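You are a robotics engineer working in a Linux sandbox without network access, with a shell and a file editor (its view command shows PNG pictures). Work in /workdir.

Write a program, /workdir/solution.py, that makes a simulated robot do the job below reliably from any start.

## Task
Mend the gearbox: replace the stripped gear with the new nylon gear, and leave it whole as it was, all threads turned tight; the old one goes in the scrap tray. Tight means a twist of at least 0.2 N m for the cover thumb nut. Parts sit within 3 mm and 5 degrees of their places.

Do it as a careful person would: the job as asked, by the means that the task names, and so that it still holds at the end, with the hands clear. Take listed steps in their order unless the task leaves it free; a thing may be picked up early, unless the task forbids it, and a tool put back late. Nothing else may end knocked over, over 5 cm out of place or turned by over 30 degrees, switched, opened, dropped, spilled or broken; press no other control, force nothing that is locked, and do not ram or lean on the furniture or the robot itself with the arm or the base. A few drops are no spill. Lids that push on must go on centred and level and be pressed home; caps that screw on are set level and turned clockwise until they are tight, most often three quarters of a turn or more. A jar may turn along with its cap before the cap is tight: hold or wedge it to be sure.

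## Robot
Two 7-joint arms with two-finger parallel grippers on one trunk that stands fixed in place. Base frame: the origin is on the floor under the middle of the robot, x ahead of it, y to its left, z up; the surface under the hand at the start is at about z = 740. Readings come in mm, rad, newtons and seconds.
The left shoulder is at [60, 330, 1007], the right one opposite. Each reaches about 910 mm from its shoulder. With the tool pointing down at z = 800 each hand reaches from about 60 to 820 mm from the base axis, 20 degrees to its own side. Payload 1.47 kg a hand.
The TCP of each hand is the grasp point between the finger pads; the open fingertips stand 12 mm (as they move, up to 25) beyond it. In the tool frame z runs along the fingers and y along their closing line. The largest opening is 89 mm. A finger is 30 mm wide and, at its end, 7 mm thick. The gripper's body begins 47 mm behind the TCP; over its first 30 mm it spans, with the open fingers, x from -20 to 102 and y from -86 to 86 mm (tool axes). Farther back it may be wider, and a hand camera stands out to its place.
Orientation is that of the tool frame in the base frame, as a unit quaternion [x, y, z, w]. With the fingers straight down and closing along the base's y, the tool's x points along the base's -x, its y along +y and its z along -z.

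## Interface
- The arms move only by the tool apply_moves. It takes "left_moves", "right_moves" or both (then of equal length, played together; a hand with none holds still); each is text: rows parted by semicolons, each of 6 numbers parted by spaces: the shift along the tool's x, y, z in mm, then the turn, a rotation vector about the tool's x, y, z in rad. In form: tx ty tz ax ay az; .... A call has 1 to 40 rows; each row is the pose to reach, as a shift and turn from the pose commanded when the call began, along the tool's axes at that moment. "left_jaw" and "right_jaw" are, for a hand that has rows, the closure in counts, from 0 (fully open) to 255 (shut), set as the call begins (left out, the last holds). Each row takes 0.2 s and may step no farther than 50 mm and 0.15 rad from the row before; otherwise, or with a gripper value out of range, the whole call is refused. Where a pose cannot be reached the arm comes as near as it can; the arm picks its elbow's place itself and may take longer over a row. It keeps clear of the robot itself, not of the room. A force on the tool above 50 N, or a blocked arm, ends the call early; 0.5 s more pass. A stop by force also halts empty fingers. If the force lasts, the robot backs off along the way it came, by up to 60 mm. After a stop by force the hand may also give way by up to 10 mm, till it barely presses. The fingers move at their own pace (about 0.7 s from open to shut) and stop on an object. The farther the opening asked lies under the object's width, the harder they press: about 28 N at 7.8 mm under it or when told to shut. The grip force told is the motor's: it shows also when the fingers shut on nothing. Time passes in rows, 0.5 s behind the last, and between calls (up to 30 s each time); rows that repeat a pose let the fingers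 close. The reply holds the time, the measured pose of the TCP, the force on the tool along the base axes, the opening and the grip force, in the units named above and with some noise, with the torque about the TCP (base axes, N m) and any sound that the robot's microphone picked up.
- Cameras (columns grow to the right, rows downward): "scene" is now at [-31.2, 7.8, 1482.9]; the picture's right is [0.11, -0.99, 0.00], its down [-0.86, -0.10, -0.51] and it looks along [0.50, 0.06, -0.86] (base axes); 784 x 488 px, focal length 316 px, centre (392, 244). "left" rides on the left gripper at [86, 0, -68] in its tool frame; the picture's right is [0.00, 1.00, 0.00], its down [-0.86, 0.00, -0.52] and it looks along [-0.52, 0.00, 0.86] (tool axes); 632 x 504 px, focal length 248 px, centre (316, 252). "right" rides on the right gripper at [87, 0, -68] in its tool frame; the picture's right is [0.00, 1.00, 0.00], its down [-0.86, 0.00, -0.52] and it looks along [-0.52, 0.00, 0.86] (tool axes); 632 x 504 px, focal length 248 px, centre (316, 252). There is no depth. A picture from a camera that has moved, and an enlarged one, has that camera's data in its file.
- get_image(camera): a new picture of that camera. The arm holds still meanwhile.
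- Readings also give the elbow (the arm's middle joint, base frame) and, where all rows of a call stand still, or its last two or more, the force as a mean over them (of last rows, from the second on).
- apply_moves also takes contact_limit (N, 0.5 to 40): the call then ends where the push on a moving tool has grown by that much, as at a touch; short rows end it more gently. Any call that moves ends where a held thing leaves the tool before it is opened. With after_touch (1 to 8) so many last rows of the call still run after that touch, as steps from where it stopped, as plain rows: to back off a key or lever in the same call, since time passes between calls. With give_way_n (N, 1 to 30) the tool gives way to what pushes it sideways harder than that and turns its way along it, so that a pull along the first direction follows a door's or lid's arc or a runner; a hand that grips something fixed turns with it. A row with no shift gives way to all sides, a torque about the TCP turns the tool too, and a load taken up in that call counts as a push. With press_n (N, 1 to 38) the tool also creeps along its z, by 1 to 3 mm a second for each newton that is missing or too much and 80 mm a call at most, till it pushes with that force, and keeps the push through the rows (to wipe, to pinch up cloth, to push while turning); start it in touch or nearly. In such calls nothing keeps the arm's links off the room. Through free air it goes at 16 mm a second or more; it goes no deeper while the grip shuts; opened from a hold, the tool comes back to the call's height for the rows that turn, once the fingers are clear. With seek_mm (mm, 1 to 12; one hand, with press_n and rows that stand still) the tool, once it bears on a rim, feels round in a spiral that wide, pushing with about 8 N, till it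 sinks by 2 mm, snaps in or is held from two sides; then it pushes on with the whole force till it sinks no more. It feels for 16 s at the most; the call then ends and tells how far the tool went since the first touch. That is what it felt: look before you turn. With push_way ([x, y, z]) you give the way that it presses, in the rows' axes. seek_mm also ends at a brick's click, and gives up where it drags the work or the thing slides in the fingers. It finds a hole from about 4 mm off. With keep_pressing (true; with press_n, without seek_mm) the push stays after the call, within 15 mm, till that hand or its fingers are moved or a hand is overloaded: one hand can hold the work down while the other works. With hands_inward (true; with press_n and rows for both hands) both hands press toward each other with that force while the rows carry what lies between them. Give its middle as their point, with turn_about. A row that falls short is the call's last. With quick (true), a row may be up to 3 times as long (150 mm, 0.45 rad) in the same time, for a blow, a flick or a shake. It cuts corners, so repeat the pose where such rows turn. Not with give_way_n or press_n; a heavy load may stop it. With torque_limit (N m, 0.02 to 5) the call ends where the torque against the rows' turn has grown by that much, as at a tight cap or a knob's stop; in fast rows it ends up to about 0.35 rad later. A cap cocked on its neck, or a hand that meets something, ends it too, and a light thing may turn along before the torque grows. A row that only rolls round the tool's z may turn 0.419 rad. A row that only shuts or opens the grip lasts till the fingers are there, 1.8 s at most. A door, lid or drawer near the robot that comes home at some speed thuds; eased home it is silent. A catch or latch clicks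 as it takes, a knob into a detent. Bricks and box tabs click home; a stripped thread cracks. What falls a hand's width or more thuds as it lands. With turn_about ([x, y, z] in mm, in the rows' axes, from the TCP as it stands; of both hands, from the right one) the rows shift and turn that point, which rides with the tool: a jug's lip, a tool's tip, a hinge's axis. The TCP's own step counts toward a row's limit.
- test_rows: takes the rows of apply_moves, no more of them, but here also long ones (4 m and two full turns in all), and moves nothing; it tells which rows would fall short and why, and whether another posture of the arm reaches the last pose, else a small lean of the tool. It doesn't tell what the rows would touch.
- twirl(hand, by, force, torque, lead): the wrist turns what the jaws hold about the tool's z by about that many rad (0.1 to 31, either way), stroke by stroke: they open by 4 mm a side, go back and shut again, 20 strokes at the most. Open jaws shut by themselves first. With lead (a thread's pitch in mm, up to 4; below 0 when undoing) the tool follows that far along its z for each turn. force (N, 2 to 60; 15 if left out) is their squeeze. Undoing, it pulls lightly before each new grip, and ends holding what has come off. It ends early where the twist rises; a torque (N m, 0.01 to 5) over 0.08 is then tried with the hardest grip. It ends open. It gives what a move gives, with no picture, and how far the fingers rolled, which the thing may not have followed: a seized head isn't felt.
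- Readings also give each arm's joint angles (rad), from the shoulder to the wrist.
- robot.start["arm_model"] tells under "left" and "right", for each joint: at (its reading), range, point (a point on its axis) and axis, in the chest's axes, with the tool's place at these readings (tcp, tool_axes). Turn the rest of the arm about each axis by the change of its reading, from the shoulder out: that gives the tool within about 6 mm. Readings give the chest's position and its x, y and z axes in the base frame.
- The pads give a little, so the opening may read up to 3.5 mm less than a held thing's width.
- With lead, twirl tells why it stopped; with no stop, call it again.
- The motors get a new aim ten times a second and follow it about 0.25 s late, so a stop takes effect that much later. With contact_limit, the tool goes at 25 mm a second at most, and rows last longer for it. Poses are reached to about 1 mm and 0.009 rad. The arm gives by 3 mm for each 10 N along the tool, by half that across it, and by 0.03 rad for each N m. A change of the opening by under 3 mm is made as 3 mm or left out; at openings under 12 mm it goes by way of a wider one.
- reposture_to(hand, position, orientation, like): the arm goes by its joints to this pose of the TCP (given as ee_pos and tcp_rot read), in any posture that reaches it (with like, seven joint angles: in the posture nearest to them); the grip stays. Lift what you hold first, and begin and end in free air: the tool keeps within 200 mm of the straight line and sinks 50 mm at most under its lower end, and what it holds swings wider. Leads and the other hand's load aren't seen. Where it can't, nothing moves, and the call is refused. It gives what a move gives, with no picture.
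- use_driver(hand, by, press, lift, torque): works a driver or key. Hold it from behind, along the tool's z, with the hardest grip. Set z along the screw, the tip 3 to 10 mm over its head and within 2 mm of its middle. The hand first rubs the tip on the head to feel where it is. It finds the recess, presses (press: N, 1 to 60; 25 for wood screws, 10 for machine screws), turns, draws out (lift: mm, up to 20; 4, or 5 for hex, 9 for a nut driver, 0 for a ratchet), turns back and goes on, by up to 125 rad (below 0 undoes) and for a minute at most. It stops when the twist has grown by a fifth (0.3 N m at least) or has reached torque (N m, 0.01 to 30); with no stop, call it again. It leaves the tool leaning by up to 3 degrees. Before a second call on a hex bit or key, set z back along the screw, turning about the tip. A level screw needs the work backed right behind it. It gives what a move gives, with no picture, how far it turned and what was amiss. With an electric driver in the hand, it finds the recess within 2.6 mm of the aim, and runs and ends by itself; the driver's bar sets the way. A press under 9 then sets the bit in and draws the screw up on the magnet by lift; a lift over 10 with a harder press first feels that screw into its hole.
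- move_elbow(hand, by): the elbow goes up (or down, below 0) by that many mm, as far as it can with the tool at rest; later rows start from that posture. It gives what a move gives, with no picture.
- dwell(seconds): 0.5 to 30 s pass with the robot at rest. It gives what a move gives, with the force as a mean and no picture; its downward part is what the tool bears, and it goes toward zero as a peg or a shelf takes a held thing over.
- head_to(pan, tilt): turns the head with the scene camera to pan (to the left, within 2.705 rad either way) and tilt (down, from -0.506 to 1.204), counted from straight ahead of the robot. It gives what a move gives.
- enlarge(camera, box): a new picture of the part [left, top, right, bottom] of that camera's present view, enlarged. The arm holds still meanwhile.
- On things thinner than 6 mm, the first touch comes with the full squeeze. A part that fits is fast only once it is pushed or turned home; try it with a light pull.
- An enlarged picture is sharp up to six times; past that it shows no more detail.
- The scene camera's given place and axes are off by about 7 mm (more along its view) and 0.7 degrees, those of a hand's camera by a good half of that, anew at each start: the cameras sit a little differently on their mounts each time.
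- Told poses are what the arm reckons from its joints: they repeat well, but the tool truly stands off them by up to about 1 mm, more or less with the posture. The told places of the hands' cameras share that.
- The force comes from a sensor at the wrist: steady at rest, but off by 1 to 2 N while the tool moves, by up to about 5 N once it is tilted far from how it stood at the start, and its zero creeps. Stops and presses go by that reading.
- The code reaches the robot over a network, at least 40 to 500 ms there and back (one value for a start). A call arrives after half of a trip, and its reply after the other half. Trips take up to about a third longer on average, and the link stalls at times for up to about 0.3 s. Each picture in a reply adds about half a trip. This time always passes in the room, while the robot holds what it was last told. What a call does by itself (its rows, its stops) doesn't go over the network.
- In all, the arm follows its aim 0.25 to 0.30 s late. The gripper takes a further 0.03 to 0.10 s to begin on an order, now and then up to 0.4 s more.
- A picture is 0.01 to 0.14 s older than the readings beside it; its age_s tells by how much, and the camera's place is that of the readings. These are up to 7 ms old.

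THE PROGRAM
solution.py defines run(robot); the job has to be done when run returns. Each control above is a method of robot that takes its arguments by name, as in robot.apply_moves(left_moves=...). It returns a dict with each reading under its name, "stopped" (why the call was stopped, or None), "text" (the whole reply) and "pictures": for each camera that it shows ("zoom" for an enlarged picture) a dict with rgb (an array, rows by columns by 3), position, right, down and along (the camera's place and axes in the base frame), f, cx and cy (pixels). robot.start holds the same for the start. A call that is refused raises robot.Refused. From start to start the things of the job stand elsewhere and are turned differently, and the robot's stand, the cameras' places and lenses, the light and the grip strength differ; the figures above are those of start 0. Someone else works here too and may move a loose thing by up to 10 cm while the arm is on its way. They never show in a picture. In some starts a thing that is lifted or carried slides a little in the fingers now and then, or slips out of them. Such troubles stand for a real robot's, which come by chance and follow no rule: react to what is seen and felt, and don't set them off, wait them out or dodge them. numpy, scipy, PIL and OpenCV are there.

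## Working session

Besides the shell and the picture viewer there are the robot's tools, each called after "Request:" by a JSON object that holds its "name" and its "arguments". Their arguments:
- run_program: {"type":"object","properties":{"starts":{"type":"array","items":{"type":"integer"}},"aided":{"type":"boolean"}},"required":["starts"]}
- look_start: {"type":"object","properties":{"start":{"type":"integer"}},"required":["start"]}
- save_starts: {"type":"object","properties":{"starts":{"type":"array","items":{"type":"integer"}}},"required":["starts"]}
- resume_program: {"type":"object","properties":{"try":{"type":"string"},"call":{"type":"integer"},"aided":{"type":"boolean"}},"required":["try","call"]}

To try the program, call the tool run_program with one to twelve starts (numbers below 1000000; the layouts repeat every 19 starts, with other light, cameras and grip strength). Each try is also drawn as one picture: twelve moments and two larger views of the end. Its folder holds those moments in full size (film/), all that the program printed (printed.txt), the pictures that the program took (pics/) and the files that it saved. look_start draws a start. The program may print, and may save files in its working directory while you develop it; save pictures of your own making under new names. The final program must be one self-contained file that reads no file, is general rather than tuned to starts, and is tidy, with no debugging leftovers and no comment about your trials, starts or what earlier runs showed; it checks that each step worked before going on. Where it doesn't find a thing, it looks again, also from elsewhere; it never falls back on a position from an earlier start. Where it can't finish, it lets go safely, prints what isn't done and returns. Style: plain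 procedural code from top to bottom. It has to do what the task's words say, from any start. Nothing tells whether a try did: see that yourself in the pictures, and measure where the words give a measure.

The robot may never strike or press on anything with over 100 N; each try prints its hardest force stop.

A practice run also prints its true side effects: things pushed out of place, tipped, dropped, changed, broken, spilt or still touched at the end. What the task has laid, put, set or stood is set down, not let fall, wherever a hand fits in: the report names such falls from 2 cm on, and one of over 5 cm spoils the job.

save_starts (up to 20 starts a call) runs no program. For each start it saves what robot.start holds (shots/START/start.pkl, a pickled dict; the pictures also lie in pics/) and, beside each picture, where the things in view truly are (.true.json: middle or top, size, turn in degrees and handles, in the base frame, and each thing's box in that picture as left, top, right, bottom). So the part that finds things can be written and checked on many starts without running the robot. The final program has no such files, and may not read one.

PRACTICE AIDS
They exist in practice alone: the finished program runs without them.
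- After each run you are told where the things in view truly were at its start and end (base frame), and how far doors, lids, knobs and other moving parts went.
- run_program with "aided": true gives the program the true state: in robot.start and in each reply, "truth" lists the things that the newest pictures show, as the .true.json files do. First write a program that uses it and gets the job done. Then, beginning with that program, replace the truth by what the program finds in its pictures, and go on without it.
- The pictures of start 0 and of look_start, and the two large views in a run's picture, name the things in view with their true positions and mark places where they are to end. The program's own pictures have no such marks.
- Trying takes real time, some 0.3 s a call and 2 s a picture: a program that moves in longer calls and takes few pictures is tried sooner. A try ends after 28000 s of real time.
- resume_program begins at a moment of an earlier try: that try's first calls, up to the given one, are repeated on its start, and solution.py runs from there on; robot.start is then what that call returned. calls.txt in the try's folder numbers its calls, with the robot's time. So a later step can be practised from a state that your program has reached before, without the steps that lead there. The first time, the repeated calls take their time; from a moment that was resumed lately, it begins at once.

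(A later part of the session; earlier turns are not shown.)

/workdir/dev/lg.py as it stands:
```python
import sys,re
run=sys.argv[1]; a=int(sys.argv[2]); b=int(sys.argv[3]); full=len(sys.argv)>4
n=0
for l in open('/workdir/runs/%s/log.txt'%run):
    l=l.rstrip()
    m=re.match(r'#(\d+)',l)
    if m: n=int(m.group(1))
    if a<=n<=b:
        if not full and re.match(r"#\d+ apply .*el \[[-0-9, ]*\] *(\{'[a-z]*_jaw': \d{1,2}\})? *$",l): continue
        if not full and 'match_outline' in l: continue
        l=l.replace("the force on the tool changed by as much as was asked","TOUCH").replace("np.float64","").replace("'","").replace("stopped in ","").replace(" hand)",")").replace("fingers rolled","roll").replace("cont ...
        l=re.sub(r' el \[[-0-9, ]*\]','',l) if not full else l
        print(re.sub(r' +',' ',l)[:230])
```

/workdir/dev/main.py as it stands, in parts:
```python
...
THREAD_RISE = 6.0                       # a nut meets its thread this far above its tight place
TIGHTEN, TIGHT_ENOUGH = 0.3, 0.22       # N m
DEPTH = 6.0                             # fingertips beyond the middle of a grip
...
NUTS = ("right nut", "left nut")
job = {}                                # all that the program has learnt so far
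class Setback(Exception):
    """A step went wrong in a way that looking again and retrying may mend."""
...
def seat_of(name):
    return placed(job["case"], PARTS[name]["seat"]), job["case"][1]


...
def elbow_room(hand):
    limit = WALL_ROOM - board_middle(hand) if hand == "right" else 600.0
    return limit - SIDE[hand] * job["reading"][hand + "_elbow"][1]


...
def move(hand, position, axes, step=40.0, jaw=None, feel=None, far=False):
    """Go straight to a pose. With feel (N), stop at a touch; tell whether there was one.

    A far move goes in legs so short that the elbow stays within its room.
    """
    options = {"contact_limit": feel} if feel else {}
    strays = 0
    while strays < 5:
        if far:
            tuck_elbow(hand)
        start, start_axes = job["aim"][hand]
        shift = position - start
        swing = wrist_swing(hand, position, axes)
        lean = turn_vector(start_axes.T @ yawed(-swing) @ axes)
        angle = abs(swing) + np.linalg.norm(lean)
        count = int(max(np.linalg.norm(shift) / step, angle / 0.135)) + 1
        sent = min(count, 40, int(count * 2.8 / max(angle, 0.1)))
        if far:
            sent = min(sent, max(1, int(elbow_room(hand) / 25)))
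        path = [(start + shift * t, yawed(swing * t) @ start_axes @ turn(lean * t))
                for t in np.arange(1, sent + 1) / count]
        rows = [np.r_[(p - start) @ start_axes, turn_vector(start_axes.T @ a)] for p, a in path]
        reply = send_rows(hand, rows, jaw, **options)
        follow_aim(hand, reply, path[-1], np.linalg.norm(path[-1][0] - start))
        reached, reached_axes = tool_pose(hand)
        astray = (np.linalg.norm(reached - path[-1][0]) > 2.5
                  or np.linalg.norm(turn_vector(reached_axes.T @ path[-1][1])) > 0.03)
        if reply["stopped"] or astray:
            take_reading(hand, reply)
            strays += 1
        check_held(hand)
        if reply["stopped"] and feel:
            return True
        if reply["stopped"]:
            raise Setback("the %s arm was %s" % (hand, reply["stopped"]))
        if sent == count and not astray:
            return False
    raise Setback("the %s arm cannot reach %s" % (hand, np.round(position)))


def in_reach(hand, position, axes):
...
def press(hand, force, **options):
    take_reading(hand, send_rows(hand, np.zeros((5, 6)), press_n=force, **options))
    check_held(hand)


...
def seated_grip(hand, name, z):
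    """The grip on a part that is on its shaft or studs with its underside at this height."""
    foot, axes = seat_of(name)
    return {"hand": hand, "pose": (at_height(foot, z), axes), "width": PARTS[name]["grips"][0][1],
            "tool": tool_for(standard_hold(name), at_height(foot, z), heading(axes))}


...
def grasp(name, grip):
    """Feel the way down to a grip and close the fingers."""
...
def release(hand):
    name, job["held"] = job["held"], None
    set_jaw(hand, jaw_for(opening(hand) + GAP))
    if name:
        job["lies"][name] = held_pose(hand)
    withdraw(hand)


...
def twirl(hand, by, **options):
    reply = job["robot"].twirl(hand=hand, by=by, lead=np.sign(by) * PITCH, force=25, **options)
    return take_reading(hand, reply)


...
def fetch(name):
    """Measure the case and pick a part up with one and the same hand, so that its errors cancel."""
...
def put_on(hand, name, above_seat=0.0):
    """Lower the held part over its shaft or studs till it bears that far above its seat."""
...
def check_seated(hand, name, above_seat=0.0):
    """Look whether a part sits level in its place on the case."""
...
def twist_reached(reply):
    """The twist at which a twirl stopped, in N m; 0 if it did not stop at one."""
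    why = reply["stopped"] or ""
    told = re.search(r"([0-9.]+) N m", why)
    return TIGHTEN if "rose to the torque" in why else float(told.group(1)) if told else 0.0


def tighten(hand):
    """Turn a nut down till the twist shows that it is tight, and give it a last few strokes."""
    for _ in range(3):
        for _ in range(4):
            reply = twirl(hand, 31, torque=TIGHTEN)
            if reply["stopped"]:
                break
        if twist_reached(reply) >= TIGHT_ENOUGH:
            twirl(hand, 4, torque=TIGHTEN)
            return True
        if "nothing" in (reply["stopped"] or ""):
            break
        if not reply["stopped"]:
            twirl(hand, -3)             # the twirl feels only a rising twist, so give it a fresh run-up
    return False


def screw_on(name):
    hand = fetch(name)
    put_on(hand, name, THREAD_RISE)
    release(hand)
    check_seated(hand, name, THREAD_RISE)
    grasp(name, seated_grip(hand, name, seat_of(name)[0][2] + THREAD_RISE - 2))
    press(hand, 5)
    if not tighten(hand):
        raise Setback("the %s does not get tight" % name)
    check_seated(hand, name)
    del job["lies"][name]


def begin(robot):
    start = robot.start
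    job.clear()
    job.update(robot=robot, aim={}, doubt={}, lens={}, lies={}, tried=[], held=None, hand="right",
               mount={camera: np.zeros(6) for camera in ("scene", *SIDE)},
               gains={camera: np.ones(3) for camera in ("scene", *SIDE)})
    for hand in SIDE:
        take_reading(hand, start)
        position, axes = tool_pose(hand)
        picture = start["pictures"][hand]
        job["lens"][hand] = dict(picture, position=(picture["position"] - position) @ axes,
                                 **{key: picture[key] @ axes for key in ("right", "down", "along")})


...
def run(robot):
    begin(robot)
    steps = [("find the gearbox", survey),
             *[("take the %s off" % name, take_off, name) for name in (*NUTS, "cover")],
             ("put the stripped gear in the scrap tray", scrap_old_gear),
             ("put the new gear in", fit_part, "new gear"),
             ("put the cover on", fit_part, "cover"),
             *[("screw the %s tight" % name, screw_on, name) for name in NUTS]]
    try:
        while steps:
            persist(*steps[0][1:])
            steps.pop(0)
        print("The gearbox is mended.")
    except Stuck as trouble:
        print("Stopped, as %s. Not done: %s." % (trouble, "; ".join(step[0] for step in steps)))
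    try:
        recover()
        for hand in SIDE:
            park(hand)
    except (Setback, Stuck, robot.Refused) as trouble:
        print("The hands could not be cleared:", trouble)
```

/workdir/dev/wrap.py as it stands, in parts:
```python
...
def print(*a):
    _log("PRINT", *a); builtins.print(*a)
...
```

```bash
cd /workdir; python3 dev/lg.py 027_start108 60 82 full
```

```text
#60 dwell r t80 [411.5, -72.1, 850.6] h0 F [-0.2, -0.1, 0.1] w 68.0 g 0.1 el [116, -287] {seconds: 0.5}
#61 enlarge right
 bare_spot right right nut -> ([378.3 -71.9 749. ], -0.00)
== grasp right nut
#62 apply r t82 [464.3, -68.2, 850.7] h0 F [-0.7, -0.1, -0.1] w 38.8 g 0.1 el [148, -269] {right_jaw: 142}
#63 apply r t84 [464.7, -68.2, 827.2] h0 F [-0.5, 0.0, -0.1] w 38.8 g 0.0 el [160, -261] {cl: 5}
#64 apply r t86 [464.8, -68.0, 827.4] h0 F [-0.3, 0.9, 0.0] w 25.2 g 27.9 el [160, -261] {right_jaw: 255}
#65 twirl r t160 [465.1, -68.2, 829.9] h10 F [-0.6, 0.1, -0.2] w 38.4 g 0.1 el [176, -291] {by: -31, lead: (-1.0)} [roll: -15.882, strokes: 6]
#66 twirl r t234 [464.4, -68.3, 833.6] h50 F [-0.7, 0.1, -0.7] w 38.4 g 0.1 el [214, -350] {by: -31, lead: (-1.0)} [roll: -16.406, strokes: 6]
#67 twirl r t266 [464.3, -68.3, 840.6] h50 F [-0.5, 0.0, -0.4] w 25.2 g 27.9 el [211, -352] {by: -31, lead: (-1.0)} it has come off its thread and is still held [roll: -6.283, strokes: 3]
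#68 apply r t267 [463.6, -68.3, 852.7] h50 F [-0.6, 0.1, -0.2] w 25.2 g 27.9 el [208, -356] {cl: 7}
#69 move_ r t268 [463.7, -68.5, 853.2] h50 F [-0.8, 0.2, -0.4] w 25.2 g 28.2 el [208, -357] {by: 150}
#70 apply r t270 [403.0, -71.5, 852.5] h14 F [-0.5, 0.0, -0.6] w 25.2 g 28.2 el [145, -334]
#71 apply r t271 [378.6, -71.7, 853.2] h-0 F [-0.4, 0.1, -0.6] w 25.2 g 28.3 el [121, -331]
#72 apply r t272 [378.3, -71.4, 813.1] h-0 F [-0.7, 0.2, 0.1] w 25.2 g 27.0 el [156, -331]
#73 apply r t276 [377.8, -71.5, 777.6] h-0 F [-0.4, -0.5, 1.3] w 25.2 g 27.4 el [190, -335] {cl: 3} row 17 (right): TOUCH
#74 apply r t278 [377.8, -71.5, 777.6] h-0 F [-0.3, -0.1, -0.2] w 39.2 g 0.0 el [190, -335] {right_jaw: 142}
#75 apply r t279 [378.0, -71.3, 850.6] h-0 F [-0.6, -0.3, -0.2] w 39.2 g 0.0 el [117, -325]
== take_off left nut
#76 apply r t283 [413.9, -251.5, 977.0] h-13 F [-1.0, -0.1, -0.1] w 39.2 g 0.0 el [68, -499]
#77 move_ r t284 [413.8, -251.0, 977.5] h-13 F [-0.7, 0.1, -0.1] w 39.2 g 0.0 el [15, -379] {by: 150}
#78 apply r t286 [429.7, -342.3, 1040.1] h-19 F [-0.8, 0.4, -0.2] w 39.2 g 0.1 el [9, -418]
#79 move_ r t287 [430.1, -341.5, 1040.1] h-19 F [-0.4, 0.1, -0.3] w 39.2 g 0.0 el [6, -393] {by: 150}
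== locate_case left
#80 apply l t290 [502.2, 94.8, 966.7] h7 F [-0.5, 0.4, -0.2] w 68.0 g 0.0 el [131, 284] {left_jaw: 60}
#81 apply l t291 [540.5, -10.3, 940.5] h-0 F [-0.1, 0.2, 0.1] w 68.0 g 0.1 el [191, 222] {left_jaw: 60}
#82 apply l t292 [540.2, -9.8, 880.6] h-0 F [-0.2, -0.3, -0.2] w 68.0 g 0.2 el [199, 212] {left_jaw: 60}
```

```bash
cd /workdir; sed -n 262,272p runs/027_start115/calls.txt | cut -c1-200; for r in 106 107 108 109 110 111 112 113 114 115 116 117; do echo -n "$r: "; grep -E "jaw': 255" runs/027_start$r/log.txt | grep -oE "apply [lr] |w [0-9.]+ g [0-9.]+" | tr '\n' ' ' | sed -e 's/apply //g' | cut -c1-230; echo; done; cat runs/027_start115/printed.txt
```

```text
262 1051.2 s apply_moves
263 1053.2 s apply_moves
264 1054.9 s apply_moves
265 1117.0 s twirl
266 1178.2 s twirl
267 1226.9 s twirl
268 1247.3 s twirl
269 1248.5 s apply_moves
270 1249.8 s apply_moves
271 1251.0 s dwell
272 1251.2 s enlarge
106: l  w 25.1 g 28.3 l  w 25.1 g 28.6 r  w 39.9 g 27.4 l  w 24.1 g 27.6 l  w 24.1 g 28.2 r  w 39.9 g 27.4 r  w 25.1 g 27.6 r  w 25.1 g 28.1 l  w 25.7 g 28.1 l  w 25.1 g 27.9 

107: l  w 25.3 g 28.3 l  w 25.3 g 28.0 r  w 40.0 g 28.2 l  w 24.0 g 28.0 l  w 24.0 g 27.6 r  w 24.0 g 27.8 r  w 24.0 g 28.4 r  w 24.0 g 28.0 r  w 40.0 g 28.1 l  w 25.3 g 28.3 l  w 25.3 g 27.3 l  w 25.6 g 28.2 l  w 25.6 g 27.7 

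108: r  w 25.2 g 27.9 l  w 25.2 g 27.6 r  w 40.0 g 27.7 l  w 24.0 g 27.7 l  w 24.0 g 27.9 r  w 23.6 g 28.5 r  w 40.0 g 27.8 r  w 25.2 g 27.8 r  w 25.2 g 28.0 l  w 25.2 g 28.4 l  w 25.2 g 28.9 

109: r  w 25.2 g 28.1 r  w 25.2 g 28.1 l  w 40.1 g 28.1 l  w 24.1 g 28.5 r  w 0.0 g 20.7 r  w 24.1 g 27.8 l  w 40.1 g 28.2 r  w 25.5 g 27.7 r  w 25.2 g 27.6 r  w 25.5 g 28.3 r  w 25.2 g 27.8 

110: r  w 25.2 g 26.8 l  w 25.2 g 27.0 r  w 40.0 g 26.8 l  w 23.9 g 27.6 r  w 23.9 g 26.6 r  w 40.0 g 26.5 r  w 25.2 g 26.4 r  w 25.5 g 26.7 r  w 25.2 g 26.6 l  w 25.5 g 27.2 l  w 25.2 g 27.4 

111: r  w 25.2 g 27.9 l  w 25.2 g 27.6 r  w 40.0 g 28.0 l  w 23.9 g 27.9 l  w 23.9 g 28.2 r  w 40.0 g 27.3 r  w 25.2 g 27.6 r  w 25.2 g 27.7 l  w 25.2 g 27.9 l  w 25.2 g 27.8 

112: l  w 25.2 g 26.8 l  w 25.2 g 26.9 r  w 39.9 g 26.4 l  w 23.9 g 26.9 r  w 23.9 g 27.0 r  w 39.9 g 27.1 l  w 25.2 g 26.5 l  w 25.2 g 26.9 l  w 25.6 g 27.1 l  w 25.2 g 26.8 

113: r  w 25.2 g 28.4 r  w 25.2 g 27.8 r  w 40.0 g 28.2 l  w 24.1 g 28.5 r  w 24.1 g 28.2 r  w 40.0 g 27.1 r  w 25.6 g 27.9 r  w 25.2 g 28.2 r  w 25.6 g 27.9 r  w 25.2 g 28.2 

114: l  w 25.1 g 24.3 l  w 25.1 g 23.5 r  w 40.0 g 23.7 l  w 23.9 g 23.9 l  w 23.6 g 24.4 r  w 40.0 g 23.9 r  w 25.7 g 23.5 r  w 25.1 g 24.0 l  w 25.7 g 23.7 l  w 25.1 g 23.7 

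115: l  w 25.3 g 20.3 l  w 25.3 g 19.5 l  w 40.0 g 19.3 l  w 24.0 g 20.3 r  w 24.0 g 20.5 l  w 40.0 g 20.0 l  w 25.5 g 20.3 l  w 25.3 g 20.2 l  w 25.5 g 20.2 l  w 25.3 g 19.4 

116: r  w 25.1 g 27.7 l  w 25.1 g 28.4 r  w 39.9 g 27.5 l  w 24.1 g 28.3 r  w 23.8 g 27.7 r  w 39.9 g 27.8 r  w 25.7 g 27.8 r  w 25.1 g 27.6 l  w 25.1 g 28.2 l  w 25.1 g 27.7 

117: l  w 25.2 g 25.3 l  w 25.2 g 24.8 r  w 40.0 g 25.1 l  w 23.9 g 24.8 r  w 23.9 g 25.5 r  w 0.0 g 18.0 r  w 40.0 g 25.1 r  w 25.5 g 24.9 r  w 25.2 g 24.8 l  w 25.2 g 24.7 l  w 25.2 g 24.4 

The gearbox is mended.
```

```bash
cd /workdir; cat > solution.py <<'EOF'
import numpy as np
def run(robot):
    hand = "left"
    def go(rows, **k):
        r = robot.apply_moves(left_moves="; ".join(" ".join(str(v) for v in row) for row in rows), **k)
        return r
    still = [[0]*6]*4
    def show(tag, r):
        print(tag, r["left_ee_pos"], "F", r["left_ft_force"], "T", r["left_ft_torque"], "w", r["left_width"], "g", r["left_grasp_force"], "j7", r["left_joint angles"][6], r["stopped"])
    r = go(still); show("open", r)
    print(r["text"])
    r = go([[0,0,0,0,0,0]]*6, left_jaw=255); show("shut", r)
    for i in range(30):
        r = go([[0,0,0,0,0,0.03]]*3); show("roll %d" % i, r)
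    r = go(still, left_jaw=145); show("open", r)
    r = go(still); show("open", r)
EOF
```

```text
(no output)
```

Request:
{"name": "resume_program", "arguments": {"try": "027_start115", "call": 268}}

```text
start 115: the program ran to its end; ended at 1295 s after 34 calls; force stops 0; side effects: none; picture: runs/028_start115/film.png
truly, at the start (base frame, mm): new nylon gear middle [466.0, -251.0, 763.0], turned -109.0 degrees; gear cover middle [465.0, -60.0, 806.0], turned -90.0 degrees; cover thumb nut middle [465.0, -2.0, 807.0], turned -90.0 degrees; cover thumb nut middle [465.0, -118.0, 807.0], turned -90.0 degrees; mend scrap top [505.0, 160.0, 753.0], turned -90.0 degrees; scrap tray middle [505.0, 160.0, 763.0], turned -90.0 degrees; motor gear case middle [491.0, -60.0, 781.0], turned -90.0 degrees; repair kit board middle [465.0, -60.0, 744.0], turned -90.0 degrees; gearbox leaflet middle [772.0, -167.0, 873.0], turned -91.0 degrees
truly, at the end (base frame, mm): new nylon gear middle [465.0, -59.0, 791.0], turned -104.0 degrees; gear cover middle [466.0, -59.0, 806.0], turned -91.0 degrees; cover thumb nut middle [466.0, -1.0, 807.0], turned 71.0 degrees; cover thumb nut middle [464.0, -117.0, 807.0], turned 64.0 degrees; stripped gear middle [506.0, 160.0, 767.0], turned -91.0 degrees; mend scrap top [505.0, 160.0, 753.0], turned -90.0 degrees; motor gear case middle [491.0, -59.0, 781.0], turned -91.0 degrees; repair kit board middle [465.0, -60.0, 744.0], turned -90.0 degrees; scrap tray middle [505.0, 160.0, 763.0], turned -90.0 degrees; gearbox leaflet middle [772.0, -167.0, 873.0], turned -91.0 degrees
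.5, 0.2, -0.2] T [-0.06, 0.02, 0.04] w 25.3 g 19.3 j7 -2.213 None
roll 7 [465.6, -0.3, 825.1] F [0.5, 0.4, -0.2] T [-0.03, 0.04, 0.1] w 25.3 g 19.8 j7 -2.243 None
roll 8 [465.4, -0.3, 825.1] F [0.0, 1.0, -0.3] T [-0.01, 0.05, 0.06] w 25.3 g 19.9 j7 -2.271 None
roll 9 [465.5, -0.3, 825.1] F [0.0, 0.8, 0.2] T [-0.02, 0.02, 0.08] w 25.5 g 20.1 j7 -2.295 None
roll 10 [465.5, -0.3, 825.1] F [0.7, 0.2, -0.1] T [-0.08, 0.13, 0.08] w 25.5 g 20.1 j7 -2.325 None
roll 11 [465.5, -0.3, 825.1] F [0.2, 0.8, 0.2] T [-0.01, 0.06, 0.04] w 25.5 g 19.6 j7 -2.347 None
roll 12 [465.5, -0.2, 825.0] F [1.5, -0.2, -0.2] T [-0.09, 0.03, 0.02] w 25.5 g 20.6 j7 -2.382 None
roll 13 [465.5, -0.2, 825.0] F [0.2, 0.9, -0.4] T [0.05, 0.04, 0.02] w 25.3 g 20.4 j7 -2.405 None
roll 14 [465.5, -0.2, 825.0] F [-0.3, 1.1, 1.5] T [-0.02, 0.04, 0.1] w 25.3 g 19.6 j7 -2.431 None
roll 15 [465.5, -0.1, 825.0] F [0.4, 0.2, -0.2] T [-0.05, 0.08, 0.07] w 25.3 g 19.8 j7 -2.457 None
roll 16 [465.7, -0.2, 825.0] F [0.3, 3.2, 0.3] T [0.01, 0.07, 0.14] w 25.3 g 19.4 j7 -2.487 None
roll 17 [465.6, -0.1, 825.0] F [0.0, 1.0, -0.2] T [0.1, 0.0, 0.05] w 25.3 g 19.7 j7 -2.519 None
roll 18 [465.5, -0.1, 825.0] F [0.1, 0.4, -0.4] T [-0.14, 0.05, 0.07] w 25.5 g 20.3 j7 -2.538 None
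roll 19 [465.8, -0.2, 825.0] F [0.4, 3.3, -0.3] T [-0.09, 0.05, 0.16] w 25.5 g 19.1 j7 -2.566 None
roll 20 [465.8, -0.2, 825.0] F [0.6, 1.2, -0.2] T [-0.1, 0.06, 0.13] w 25.5 g 19.7 j7 -2.594 None
roll 21 [465.8, -0.2, 825.0] F [0.0, 1.1, 0.8] T [0.0, 0.1, 0.06] w 25.5 g 20.1 j7 -2.627 None
roll 22 [466.0, -0.0, 825.1] F [0.9, 0.3, -0.3] T [-0.08, 0.12, 0.05] w 25.3 g 19.6 j7 -2.648 None
roll 23 [466.0, 0.1, 825.1] F [0.2, 0.6, -0.2] T [0.01, 0.02, 0.07] w 25.3 g 19.6 j7 -2.674 None
roll 24 [465.9, 0.1, 825.1] F [-0.6, 1.2, 1.6] T [0.04, 0.04, 0.1] w 25.3 g 20.4 j7 -2.705 None
roll 25 [466.1, -0.0, 825.1] F [0.5, 0.9, -0.1] T [0.01, 0.04, 0.11] w 25.3 g 19.7 j7 -2.73 None
roll 26 [466.1, 0.1, 825.1] F [0.3, 0.9, 0.2] T [-0.1, 0.11, 0.13] w 25.3 g 19.9 j7 -2.759 None
roll 27 [466.1, 0.1, 825.1] F [0.7, -0.2, -0.4] T [0.05, 0.01, 0.06] w 25.5 g 19.8 j7 -2.784 None
roll 28 [466.2, 0.1, 825.1] F [0.8, 0.4, -0.2] T [-0.15, 0.11, 0.03] w 25.5 g 19.9 j7 -2.815 None
roll 29 [466.2, 0.1, 825.1] F [0.6, 0.6, -0.3] T [-0.1, 0.09, 0.06] w 25.5 g 20.0 j7 -2.841 None
open [466.2, 0.1, 825.1] F [0.5, 0.3, -0.4] T [-0.04, 0.08, -0.01] w 38.5 g 0.1 j7 -2.841 None
open [466.2, 0.1, 825.1] F [0.4, 0.6, -0.4] T [-0.09, 0.07, 0.0] w 38.5 g 0.0 j7 -2.841 None
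```

```bash
cd /workdir; cat > solution.py <<'EOF'
import numpy as np
def run(robot):
    def go(rows, **k):
        return robot.apply_moves(left_moves="; ".join(" ".join(str(v) for v in row) for row in rows), **k)
    def yaw():
        r = robot.get_image(camera="left")
        return [(t["centre"], t["yaw"]) for t in r["truth"] if "nut" in t["name"] and t["centre"][1] > -60]
    def show(tag, r):
        print(tag, "Tz", r["left_ft_torque"][2], "w", r["left_width"], "g", r["left_grasp_force"], "j7", r["left_joint angles"][6], (r["stopped"] or "")[:70], yaw())
    still = [[0]*6]*4
    r = go(still, left_jaw=145); show("open", r)
    r = go(still + still, left_jaw=255); show("shut", r)
    r = go([[0,0,0,0,0,-0.1*i] for i in range(1, 15)]); show("undo", r)
    for i in range(22):
        r = go([[0,0,0,0,0,0.04],[0,0,0,0,0,0.08]]); show("roll %d" % i, r)
    r = go(still, left_jaw=145); show("open", r)
EOF
```

```text
(no output)
```

Request:
{"name": "resume_program", "arguments": {"try": "027_start106", "call": 286, "aided": true}}

```text
start 106: the program ran to its end; ended at 1183 s after 52 calls; force stops 0; side effects: none; picture: runs/029_start106/film.png
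truly, at the start (base frame, mm): new nylon gear middle [283.0, -210.0, 761.0], turned 102.0 degrees; gear cover middle [415.0, -60.0, 806.0], turned -90.0 degrees; cover thumb nut middle [415.0, -2.0, 807.0], turned -90.0 degrees; cover thumb nut middle [415.0, -118.0, 807.0], turned -90.0 degrees; mend scrap top [455.0, 160.0, 753.0], turned -90.0 degrees; scrap tray middle [455.0, 160.0, 763.0], turned -90.0 degrees; motor gear case middle [441.0, -60.0, 781.0], turned -90.0 degrees; repair kit board middle [415.0, -60.0, 744.0], turned -90.0 degrees; gearbox leaflet middle [688.0, -136.0, 873.0], turned -99.0 degrees
truly, at the end (base frame, mm): gear cover middle [415.0, -58.0, 806.0], turned -91.0 degrees; cover thumb nut middle [415.0, -1.0, 807.0], turned 68.0 degrees; cover thumb nut middle [414.0, -117.0, 807.0], turned 64.0 degrees; stripped gear middle [454.0, 160.0, 767.0], turned -90.0 degrees; mend scrap top [455.0, 160.0, 753.0], turned -90.0 degrees; motor gear case middle [440.0, -59.0, 781.0], turned -90.0 degrees; repair kit board middle [415.0, -60.0, 744.0], turned -90.0 degrees; scrap tray middle [455.0, 160.0, 763.0], turned -90.0 degrees; gearbox leaflet middle [688.0, -136.0, 873.0], turned -99.0 degrees
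open Tz 0.01 w 38.3 g 0.1 j7 -1.382  [([414.0, -1.0, 807.0], 68.0)]
shut Tz 0.03 w 25.7 g 28.2 j7 -1.382  [([414.0, -1.0, 807.0], 68.0)]
undo Tz -0.01 w 25.7 g 27.6 j7 -0.056  [([414.0, -1.0, 807.0], 120.0)]
roll 0 Tz -0.02 w 25.7 g 27.5 j7 -0.133  [([414.0, -1.0, 807.0], 116.0)]
roll 1 Tz 0.02 w 25.7 g 28.0 j7 -0.209  [([414.0, -1.0, 807.0], 111.0)]
roll 2 Tz 0.02 w 25.7 g 28.2 j7 -0.288  [([414.0, -1.0, 807.0], 107.0)]
roll 3 Tz 0.02 w 25.7 g 28.2 j7 -0.361  [([414.0, -1.0, 807.0], 102.0)]
roll 4 Tz 0.02 w 25.7 g 27.9 j7 -0.438  [([414.0, -1.0, 807.0], 98.0)]
roll 5 Tz 0.05 w 25.7 g 27.6 j7 -0.515  [([414.0, -1.0, 807.0], 93.0)]
roll 6 Tz 0.1 w 25.7 g 27.8 j7 -0.59  [([414.0, -1.0, 807.0], 89.0)]
roll 7 Tz 0.14 w 25.7 g 27.9 j7 -0.665  [([414.0, -1.0, 807.0], 84.0)]
roll 8 Tz 0.13 w 25.1 g 28.2 j7 -0.737  [([414.0, -1.0, 807.0], 82.0)]
roll 9 Tz 0.17 w 25.1 g 28.0 j7 -0.817  [([414.0, -1.0, 807.0], 79.0)]
roll 10 Tz 0.17 w 25.1 g 28.5 j7 -0.895  [([414.0, -1.0, 807.0], 76.0)]
roll 11 Tz 0.19 w 25.1 g 27.4 j7 -0.969  [([414.0, -1.0, 807.0], 74.0)]
roll 12 Tz 0.17 w 25.7 g 27.5 j7 -1.042  [([414.0, -1.0, 807.0], 70.0)]
roll 13 Tz 0.2 w 25.7 g 28.3 j7 -1.115  [([415.0, -1.0, 807.0], 69.0)]
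roll 14 Tz 0.16 w 25.1 g 27.6 j7 -1.196  [([415.0, -1.0, 807.0], 69.0)]
roll 15 Tz 0.14 w 25.1 g 27.8 j7 -1.265  [([415.0, -1.0, 807.0], 69.0)]
roll 16 Tz 0.2 w 25.7 g 27.2 j7 -1.342  [([415.0, -1.0, 807.0], 68.0)]
roll 17 Tz 0.09 w 25.7 g 28.6 j7 -1.417  [([415.0, -1.0, 807.0], 68.0)]
roll 18 Tz 0.15 w 25.1 g 27.9 j7 -1.496  [([415.0, -1.0, 807.0], 68.0)]
roll 19 Tz 0.19 w 25.1 g 27.7 j7 -1.573  [([415.0, -1.0, 807.0], 68.0)]
roll 20 Tz 0.17 w 25.7 g 27.9 j7 -1.639  [([415.0, -1.0, 807.0], 68.0)]
roll 21 Tz 0.16 w 25.1 g 28.0 j7 -1.719  [([415.0, -1.0, 807.0], 68.0)]
open Tz 0.0 w 38.0 g 0.1 j7 -1.719  [([415.0, -1.0, 807.0], 68.0)]
```

```bash
cd /workdir; cat > solution.py <<'EOF'
import numpy as np
def run(robot):
    def go(rows, **k):
        return robot.apply_moves(left_moves="; ".join(" ".join(str(v) for v in row) for row in rows), **k)
    def yaw():
        r = robot.get_image(camera="left")
        return [t["yaw"] for t in r["truth"] if "nut" in t["name"] and t["centre"][1] > -60][0]
    def show(tag, r):
        y = yaw()
        print(tag, "Tz", r["left_ft_torque"][2], "w", r["left_width"], "j7", r["left_joint angles"][6], (r["stopped"] or "")[:70], y)
        return y
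    still = [[0]*6]*4
    r = go(still + still, left_jaw=255); y = show("shut", r)
    for step in (0.02, 0.04):
      for limit in (0.1, 0.15, 0.2, 0.25, 0.3):
        while y < 102:
            r = go([[0,0,0,0,0,-0.05*i] for i in range(1, 5)]); y = yaw()
        r = go(still)
        r = go([[0,0,0,0,0,step*i] for i in range(1, 41 if step < 0.03 else 26)], torque_limit=limit); y = show("step %.2f limit %.2f" % (step, limit), r)
        if r["left_joint angles"][6] < -2:
            go(still, left_jaw=145); go([[0,0,0,0,0,-0.1*i] for i in range(1, 15)]); go(still + still, left_jaw=255)
    r = go(still, left_jaw=145); show("open", r)
EOF
```

```text
(no output)
```

Request:
{"name": "resume_program", "arguments": {"try": "027_start106", "call": 286, "aided": true}}

```text
start 106: the program ran to its end; ended at 1291 s after 94 calls; force stops 0; side effects: none; picture: runs/030_start106/film.png
truly, at the start (base frame, mm): new nylon gear middle [283.0, -210.0, 761.0], turned 102.0 degrees; gear cover middle [415.0, -60.0, 806.0], turned -90.0 degrees; cover thumb nut middle [415.0, -2.0, 807.0], turned -90.0 degrees; cover thumb nut middle [415.0, -118.0, 807.0], turned -90.0 degrees; mend scrap top [455.0, 160.0, 753.0], turned -90.0 degrees; scrap tray middle [455.0, 160.0, 763.0], turned -90.0 degrees; motor gear case middle [441.0, -60.0, 781.0], turned -90.0 degrees; repair kit board middle [415.0, -60.0, 744.0], turned -90.0 degrees; gearbox leaflet middle [688.0, -136.0, 873.0], turned -99.0 degrees
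truly, at the end (base frame, mm): gear cover middle [414.0, -58.0, 806.0], turned -90.0 degrees; cover thumb nut middle [414.0, -1.0, 807.0], turned 70.0 degrees; cover thumb nut middle [413.0, -117.0, 807.0], turned 64.0 degrees; stripped gear middle [454.0, 160.0, 767.0], turned -90.0 degrees; mend scrap top [455.0, 160.0, 753.0], turned -90.0 degrees; motor gear case middle [440.0, -59.0, 781.0], turned -90.0 degrees; repair kit board middle [415.0, -60.0, 744.0], turned -90.0 degrees; scrap tray middle [455.0, 160.0, 763.0], turned -90.0 degrees; gearbox leaflet middle [688.0, -136.0, 873.0], turned -99.0 degrees
shut Tz -0.03 w 25.7 j7 -1.382  68.0
step 0.02 limit 0.10 Tz -0.07 w 25.1 j7 -0.576 stopped in row 19 (left hand): the torque grew by the amount asked; th 90.0
step 0.02 limit 0.15 Tz -0.09 w 25.1 j7 -0.672 stopped in row 17 (left hand): the torque grew by the amount asked; th 85.0
step 0.02 limit 0.20 Tz -0.08 w 25.1 j7 -0.874 stopped in row 32 (left hand): the torque grew by the amount asked; th 78.0
step 0.02 limit 0.25 Tz -0.1 w 25.1 j7 -1.004 stopped in row 39 (left hand): the torque grew by the amount asked; th 72.0
step 0.02 limit 0.30 Tz 0.21 w 25.1 j7 -0.995  73.0
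step 0.04 limit 0.10 Tz -0.04 w 25.1 j7 -0.565 stopped in row 10 (left hand): the torque grew by the amount asked; th 94.0
step 0.04 limit 0.15 Tz -0.09 w 25.1 j7 -0.749 stopped in row 11 (left hand): the torque grew by the amount asked; th 83.0
step 0.04 limit 0.20 Tz -0.15 w 25.1 j7 -0.955 stopped in row 17 (left hand): the torque grew by the amount asked; th 75.0
step 0.04 limit 0.25 Tz 0.0 w 25.1 j7 -1.038 stopped in row 18 (left hand): the torque grew by the amount asked; th 71.0
step 0.04 limit 0.30 Tz 0.18 w 25.1 j7 -1.223  70.0
open Tz 0.0 w 38.0 j7 -1.225  70.0
```

```bash
cd /workdir; python3 - <<'EOF'
import glob,re,collections,numpy as np
rows=[]
for f in sorted(glob.glob('runs/0*/log.txt')):
    t=open(f).read()
    g=[float(x) for x in re.findall(r" w 2[45]\.\d g ([12]\d\.\d)",t)]
    if len(g)<5: continue
    a=re.findall(r"twirl.*'by': (31|4), .*?(at about ([0-9.]+) N m|rose to the torque)",t)
    if not a: continue
    rows.append((round(float(np.median(g)),1),f.split('/')[1],[(b[0][0]+':'+(b[2] or 'OK')) for b in a]))
for r in sorted(rows): print(*r)
EOF
```

```text
19.9 027_start115 ['3:0.22', '3:0.22']
21.9 020_start21 ['3:0.27', '4:0.22', '3:0.26']
23.8 016_start3 ['3:0.26', '3:0.28']
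23.9 027_start114 ['3:0.27', '3:0.22']
24.8 027_start117 ['3:OK', '3:0.24']
24.9 022_start49 ['3:OK', '3:OK', '4:OK']
25.8 020_start24 ['3:OK', '3:0.27']
25.8 022_start31 ['3:0.26', '3:0.27']
25.9 016_start11 ['3:0.26', '3:0.27']
26.8 016_start1 ['3:0.28', '3:OK']
26.8 016_start9 ['3:OK', '3:OK', '4:0.28']
26.9 014_start14 ['3:OK', '3:OK', '3:0.27', '3:0.28', '3:OK', '3:0.28']
26.9 016_start7 ['3:0.28', '4:0.23', '3:0.27']
26.9 020_start22 ['3:0.26', '4:OK', '3:OK', '4:OK']
26.9 027_start110 ['3:OK', '3:0.25']
26.9 027_start112 ['3:OK', '3:0.26']
27.8 016_start5 ['3:OK', '3:OK']
27.8 020_start25 ['3:OK', '3:OK']
27.8 020_start29 ['3:0.28', '3:OK']
27.8 022_start37 ['3:OK', '3:OK']
27.8 027_start111 ['3:OK', '4:OK', '3:0.27']
27.9 014_start0 ['3:OK', '3:0.29', '3:OK', '3:OK', '3:OK']
27.9 016_start12 ['3:OK', '4:OK', '3:OK']
27.9 016_start13 ['3:OK', '3:0.28']
27.9 016_start4 ['3:OK', '3:OK']
27.9 016_start8 ['3:OK', '3:0.25']
27.9 020_start19 ['3:0.27', '3:OK']
27.9 020_start20 ['3:OK', '3:0.28']
27.9 020_start23 ['3:0.26', '4:0.27', '3:0.29']
27.9 020_start26 ['3:OK', '3:OK']
27.9 020_start27 ['3:OK', '3:OK']
27.9 020_start28 ['3:OK', '3:0.26']
27.9 020_start30 ['3:OK', '4:OK', '3:OK']
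27.9 022_start32 ['3:OK', '3:0.29', '4:0.26']
27.9 022_start33 ['3:OK', '3:0.28']
27.9 022_start34 ['3:OK', '3:OK']
27.9 022_start35 ['3:OK', '4:OK', '3:OK']
27.9 027_start108 ['3:OK', '3:0.29', '4:0.26']
27.9 027_start113 ['3:OK', '3:0.27']
27.9 027_start116 ['3:0.25', '3:OK', '4:OK']
28.0 014_start2 ['3:OK', '3:0.26', '3:0.29', '3:0.29', '3:0.27']
28.0 014_start5 ['3:0.27']
28.0 016_start10 ['3:OK', '3:0.28']
28.0 027_start106 ['3:0.27', '3:OK']
28.0 027_start107 ['3:OK', '4:OK', '3:OK', '4:OK']
28.0 027_start109 ['3:OK', '4:OK', '3:OK', '4:OK']
```

```bash
cd /workdir; cat > solution.py <<'EOF'
import numpy as np
def run(robot):
    def go(rows, **k):
        return robot.apply_moves(left_moves="; ".join(" ".join(str(v) for v in row) for row in rows), **k)
    def yaw():
        r = robot.get_image(camera="left")
        return [t["yaw"] for t in r["truth"] if "nut" in t["name"] and t["centre"][1] > -60][0]
    def show(tag, r):
        y = yaw()
        print(tag, r["left_ee_pos"], "w", r["left_width"], "g", r["left_grasp_force"], "j7", r["left_joint angles"][6], (r["stopped"] or "")[:70], y)
        return y
    still = [[0]*6]*4
    r = go(still + still, left_jaw=255); y = show("shut", r)
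    for step in (0.05, 0.1, 0.2, 0.4):
      for limit in (0.22, 0.3, 0.5):
        while y < 95:
            r = go([[0,0,0,0,0,-0.05*i] for i in range(1, 5)]); y = yaw()
        go(still, left_jaw=145)
        back = 0.0 - r["left_joint angles"][6]
        n = int(abs(back) / 0.3) + 1
        go([[0,0,0,0,0,-back*i/n] for i in range(1, n + 1)]); go(still + still, left_jaw=255)
        n = int(round(2.0 / step))
        r = go([[0,0,0,0,0,step*i] for i in range(1, n + 1)], torque_limit=limit); y = show("step %.2f limit %.2f" % (step, limit), r)
    r = go(still, left_jaw=145); show("open", r)
EOF
```

```text
(no output)
```

Request:
{"name": "resume_program", "arguments": {"try": "027_start115", "call": 268, "aided": true}}

```text
start 115: the program ran to its end; ended at 1494 s after 168 calls; force stops 0; side effects: none; picture: runs/031_start115/film.png
truly, at the start (base frame, mm): new nylon gear middle [466.0, -251.0, 763.0], turned -109.0 degrees; gear cover middle [465.0, -60.0, 806.0], turned -90.0 degrees; cover thumb nut middle [465.0, -2.0, 807.0], turned -90.0 degrees; cover thumb nut middle [465.0, -118.0, 807.0], turned -90.0 degrees; mend scrap top [505.0, 160.0, 753.0], turned -90.0 degrees; scrap tray middle [505.0, 160.0, 763.0], turned -90.0 degrees; motor gear case middle [491.0, -60.0, 781.0], turned -90.0 degrees; repair kit board middle [465.0, -60.0, 744.0], turned -90.0 degrees; gearbox leaflet middle [772.0, -167.0, 873.0], turned -91.0 degrees
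truly, at the end (base frame, mm): gear cover middle [465.0, -59.0, 806.0], turned -90.0 degrees; cover thumb nut middle [465.0, -1.0, 807.0], turned 77.0 degrees; cover thumb nut middle [464.0, -117.0, 807.0], turned 65.0 degrees; stripped gear middle [506.0, 160.0, 767.0], turned -91.0 degrees; mend scrap top [505.0, 160.0, 753.0], turned -90.0 degrees; motor gear case middle [490.0, -59.0, 781.0], turned -90.0 degrees; repair kit board middle [465.0, -60.0, 744.0], turned -90.0 degrees; scrap tray middle [505.0, 160.0, 763.0], turned -90.0 degrees; gearbox leaflet middle [772.0, -167.0, 873.0], turned -91.0 degrees
shut [465.3, -0.6, 825.4] w 25.5 g 19.7 j7 -2.026  74.0
step 0.05 limit 0.22 [465.6, -0.3, 825.2] w 25.3 g 20.1 j7 -1.883  77.0
step 0.05 limit 0.30 [465.7, -0.1, 825.2] w 25.3 g 20.1 j7 -1.936  78.0
step 0.05 limit 0.50 [465.5, -0.2, 825.3] w 25.3 g 20.4 j7 -1.936  78.0
step 0.10 limit 0.22 [465.5, -0.1, 825.2] w 25.3 g 20.1 j7 -1.93  79.0
step 0.10 limit 0.30 [465.6, -0.1, 825.0] w 25.3 g 19.9 j7 -1.936  79.0
step 0.10 limit 0.50 [465.2, -0.3, 825.3] w 25.5 g 19.8 j7 -1.93  79.0
step 0.20 limit 0.22 [465.2, -0.2, 825.4] w 25.5 g 19.8 j7 -1.946  78.0
step 0.20 limit 0.30 [465.4, -0.2, 825.3] w 25.3 g 20.0 j7 -1.941  78.0
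step 0.20 limit 0.50 [465.6, -0.3, 825.2] w 25.3 g 19.7 j7 -1.937  78.0
step 0.40 limit 0.22 [465.7, -0.0, 825.3] w 25.5 g 19.2 j7 -1.936  78.0
step 0.40 limit 0.30 [465.8, 0.0, 825.2] w 25.3 g 19.4 j7 -1.93  78.0
step 0.40 limit 0.50 [466.1, -0.0, 825.4] w 25.3 g 19.8 j7 -1.939  77.0
open [466.1, -0.0, 825.3] w 38.5 g 0.0 j7 -1.941  77.0
```

```bash
cd /workdir; cat > solution.py <<'EOF'
import numpy as np
def run(robot):
    def go(rows, **k):
        return robot.apply_moves(left_moves="; ".join(" ".join(str(v) for v in row) for row in rows), **k)
    def yaw():
        r = robot.get_image(camera="left")
        return [t["yaw"] for t in r["truth"] if "nut" in t["name"] and t["centre"][1] > -60][0]
    def show(tag, r):
        y = yaw()
        print(tag, round(r["time"]), r["left_ee_pos"], "w", r["left_width"], "g", r["left_grasp_force"], "j7", r["left_joint angles"][6], (r["stopped"] or "")[:70], y)
        return y
    still = [[0]*6]*4
    def loosen():
        go(still + still, left_jaw=255); y = yaw()
        while y < 100:
            r = go([[0,0,0,0,0,-0.05*i] for i in range(1, 5)]); y = yaw()
        go(still, left_jaw=145)
    for i in range(6):
        show("twirl4", robot.twirl(hand="left", by=4, torque=0.3, force=25, lead=1))
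    loosen()
    for i in range(4):
        show("twirl4 no torque force 60", robot.twirl(hand="left", by=4, force=60, lead=0.01))
    loosen()
    for i in range(4):
        show("twirl31", robot.twirl(hand="left", by=31, torque=0.3, force=25, lead=1))
EOF
```

```text
(no output)
```

Request:
{"name": "resume_program", "arguments": {"try": "027_start115", "call": 268, "aided": true}}

```text
start 115: the program did not end by itself; ended at 13590 s after 16861 calls; force stops 0; side effects: mend cover is still touched; mend nut1 is still touched; picture: runs/032_start115/film.png
truly, at the start (base frame, mm): new nylon gear middle [466.0, -251.0, 763.0], turned -109.0 degrees; gear cover middle [465.0, -60.0, 806.0], turned -90.0 degrees; cover thumb nut middle [465.0, -2.0, 807.0], turned -90.0 degrees; cover thumb nut middle [465.0, -118.0, 807.0], turned -90.0 degrees; mend scrap top [505.0, 160.0, 753.0], turned -90.0 degrees; scrap tray middle [505.0, 160.0, 763.0], turned -90.0 degrees; motor gear case middle [491.0, -60.0, 781.0], turned -90.0 degrees; repair kit board middle [465.0, -60.0, 744.0], turned -90.0 degrees; gearbox leaflet middle [772.0, -167.0, 873.0], turned -91.0 degrees
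truly, at the end (base frame, mm): gear cover middle [466.0, -58.0, 806.0], turned -90.0 degrees; cover thumb nut middle [466.0, 0.0, 807.0], turned 92.0 degrees; cover thumb nut middle [466.0, -116.0, 807.0], turned 71.0 degrees; stripped gear middle [506.0, 160.0, 767.0], turned -91.0 degrees; mend scrap top [506.0, 161.0, 753.0], turned -90.0 degrees; motor gear case middle [492.0, -58.0, 781.0], turned -90.0 degrees; repair kit board middle [466.0, -59.0, 744.0], turned -90.0 degrees; scrap tray middle [506.0, 161.0, 763.0], turned -90.0 degrees; gearbox leaflet middle [772.0, -167.0, 873.0], turned -91.0 degrees
twirl4 1269 [464.7, 0.4, 825.3] w 38.5 g 0.0 j7 -2.782  72.0
twirl4 1298 [465.9, 0.0, 825.2] w 38.5 g 0.2 j7 -0.679  71.0
twirl4 1319 [466.6, 0.1, 825.2] w 38.5 g 0.1 j7 -1.456  70.0
twirl4 1339 [467.8, 1.1, 824.6] w 38.5 g 0.1 j7 -2.227  69.0
twirl4 1360 [465.0, 0.3, 824.6] w 38.5 g 0.1 j7 -2.978  68.0
twirl4 1388 [465.5, 1.2, 825.3] w 38.5 g 0.1 j7 -0.885  67.0
```

```bash
cd /workdir; du -sh runs/032_start115; python3 - <<'EOF'
p='dev/main.py'
s=open(p).read()
old=s[s.index('def tighten(hand):'):s.index('def begin(robot):')]
new='''def tighten(hand):
    """Turn a nut down till its twist stops the fingers, and add some last strokes; give the twist at the stop."""
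    for attempt in range(4):
        if attempt:
            twirl(hand, -3)             # the twirl feels only a rising twist, so give it a fresh run-up
        for _ in range(4):
            reply = twirl(hand, 31, torque=TIGHTEN)
            if reply["stopped"]:
                break
        twist = twist_reached(reply)
        if twist >= TIGHT or "nothing" in (reply["stopped"] or ""):
            break
    if twist >= SNUG:                   # fingers that slip still take the nut a little farther with each stroke
        for _ in range(1 + round(max(TIGHTEN - twist, 0) / 0.02)):
            twirl(hand, 4, torque=TIGHTEN)
    return twist


def screw_on(name):
    hand = fetch(name)
    put_on(hand, name, THREAD_RISE)
    release(hand)
    check_seated(hand, name, THREAD_RISE)
    grasp(name, seated_grip(hand, name, seat_of(name)[0][2] + THREAD_RISE - 2))
    press(hand, 5)
    twist = tighten(hand)
    if twist < SNUG:
        raise Setback("the %s does not get tight" % name)
    check_seated(hand, name)
    del job["lies"][name]
    job["twist"][name] = twist


'''
s=s.replace(old,new)
s=s.replace('TIGHTEN, TIGHT_ENOUGH = 0.3, 0.22       # N m','SNUG, TIGHT, TIGHTEN = 0.15, 0.2, 0.3   # N m: a nut is down, is tight, is turned no harder')
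s=s.replace('''        print("The gearbox is mended.")
''','''        for name in NUTS:
            if job["twist"][name] < TIGHT:
                raise Stuck
''') if False else s
s=s.replace('int(elbow_room(hand) / 25)','int(elbow_room(hand) / 35)')
s=s.replace('lies={}, tried=[], held=None, hand="right",','lies={}, twist={}, tried=[], held=None, hand="right",')
s=s.replace('''        print("The gearbox is mended.")
''','''        slack = [name for name in NUTS if job["twist"][name] < TIGHT]
        print("Not done: the fingers slipped on the %s before it felt tight." % " and the ".join(slack) if slack
              else "The gearbox is mended.")
''')
open(p,'w').write(s)
EOF
diff dev/main_v6.py dev/main.py; awk 'length>120' dev/main.py; python3 -m pyflakes dev/main.py 2>&1 | head
```

```text
3.0G	runs/032_start115
42c42
< TIGHTEN, TIGHT_ENOUGH = 0.3, 0.22       # N m
---
> SNUG, TIGHT, TIGHTEN = 0.15, 0.2, 0.3   # N m: a nut is down, is tight, is turned no harder
332c332
<             sent = min(sent, max(1, int(elbow_room(hand) / 25)))
---
>             sent = min(sent, max(1, int(elbow_room(hand) / 35)))
1337c1337
<         if foot_height(hand) < foot[2] + 1.5:
---
>         if foot_height(hand) < foot[2] + 3.5:       # so far on that feeling round would drag the case
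1342c1342
<     if not -3.5 < foot_height(hand) - foot[2] < 1.5:
---
>     if abs(foot_height(hand) - foot[2]) > 3.5:
1373,1374c1373,1376
<     """Turn a nut down till the twist shows that it is tight, and give it a last few strokes."""
<     for _ in range(3):
---
>     """Turn a nut down till its twist stops the fingers, and add some last strokes; give the twist at the stop."""
>     for attempt in range(4):
>         if attempt:
>             twirl(hand, -3)             # the twirl feels only a rising twist, so give it a fresh run-up
1379,1382c1381,1382
<         if twist_reached(reply) >= TIGHT_ENOUGH:
<             twirl(hand, 4, torque=TIGHTEN)
<             return True
<         if "nothing" in (reply["stopped"] or ""):
---
>         twist = twist_reached(reply)
>         if twist >= TIGHT or "nothing" in (reply["stopped"] or ""):
1384,1386c1384,1387
<         if not reply["stopped"]:
<             twirl(hand, -3)             # the twirl feels only a rising twist, so give it a fresh run-up
<     return False
---
>     if twist >= SNUG:                   # fingers that slip still take the nut a little farther with each stroke
>         for _ in range(1 + round(max(TIGHTEN - twist, 0) / 0.02)):
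>             twirl(hand, 4, torque=TIGHTEN)
>     return twist
1396c1397,1398
<     if not tighten(hand):
---
>     twist = tighten(hand)
>     if twist < SNUG:
1399a1402
>     job["twist"][name] = twist
1405c1408
<     job.update(robot=robot, aim={}, doubt={}, lens={}, lies={}, tried=[], held=None, hand="right",
---
>     job.update(robot=robot, aim={}, doubt={}, lens={}, lies={}, twist={}, tried=[], held=None, hand="right",
1435c1438,1440
<         print("The gearbox is mended.")
---
>         slack = [name for name in NUTS if job["twist"][name] < TIGHT]
>         print("Not done: the fingers slipped on the %s before it felt tight." % " and the ".join(slack) if slack
>               else "The gearbox is mended.")
python3.13: No module named pyflakes
```

```bash
cd /workdir; df -h . | tail -1; python3 - <<'EOF'
p='dev/main.py'
s=open(p).read()
s=s.replace('''    strays = 0
    while strays < 5:
        if far:
''','''    strays = 0
    for _ in range(80):
        if far:
''')
s=s.replace('''        if sent == count and not astray:
            return False
    raise Setback''','''        if sent == count and not astray:
            return False
        if strays >= 5:
            break
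    raise Setback''')
open(p,'w').write(s)
EOF
grep -n "while " dev/main.py; sed -n 313,352p dev/main.py; cp dev/main.py dev/main_v7.py; cp dev/main.py solution.py; python3 -c "import solution"; grep -nE "open\(|pickle|truth|import " solution.py
```

```text
/dev/vda        252G  7.9G   74G  10% /
1437:        while steps:

def move(hand, position, axes, step=40.0, jaw=None, feel=None, far=False):
    """Go straight to a pose. With feel (N), stop at a touch; tell whether there was one.

    A far move goes in legs so short that the elbow stays within its room.
    """
    options = {"contact_limit": feel} if feel else {}
    strays = 0
    for _ in range(80):
        if far:
            tuck_elbow(hand)
        start, start_axes = job["aim"][hand]
        shift = position - start
        swing = wrist_swing(hand, position, axes)
        lean = turn_vector(start_axes.T @ yawed(-swing) @ axes)
        angle = abs(swing) + np.linalg.norm(lean)
        count = int(max(np.linalg.norm(shift) / step, angle / 0.135)) + 1
        sent = min(count, 40, int(count * 2.8 / max(angle, 0.1)))
        if far:
            sent = min(sent, max(1, int(elbow_room(hand) / 35)))
        path = [(start + shift * t, yawed(swing * t) @ start_axes @ turn(lean * t))
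                for t in np.arange(1, sent + 1) / count]
        rows = [np.r_[(p - start) @ start_axes, turn_vector(start_axes.T @ a)] for p, a in path]
        reply = send_rows(hand, rows, jaw, **options)
        follow_aim(hand, reply, path[-1], np.linalg.norm(path[-1][0] - start))
        reached, reached_axes = tool_pose(hand)
        astray = (np.linalg.norm(reached - path[-1][0]) > 2.5
                  or np.linalg.norm(turn_vector(reached_axes.T @ path[-1][1])) > 0.03)
        if reply["stopped"] or astray:
            take_reading(hand, reply)
            strays += 1
        check_held(hand)
        if reply["stopped"] and feel:
            return True
        if reply["stopped"]:
            raise Setback("the %s arm was %s" % (hand, reply["stopped"]))
        if sent == count and not astray:
            return False
        if strays >= 5:
            break
6:import itertools
7:import re
9:import cv2
10:import numpy as np
11:from scipy import ndimage
12:from scipy.optimize import least_squares
13:from scipy.spatial.transform import Rotation
```

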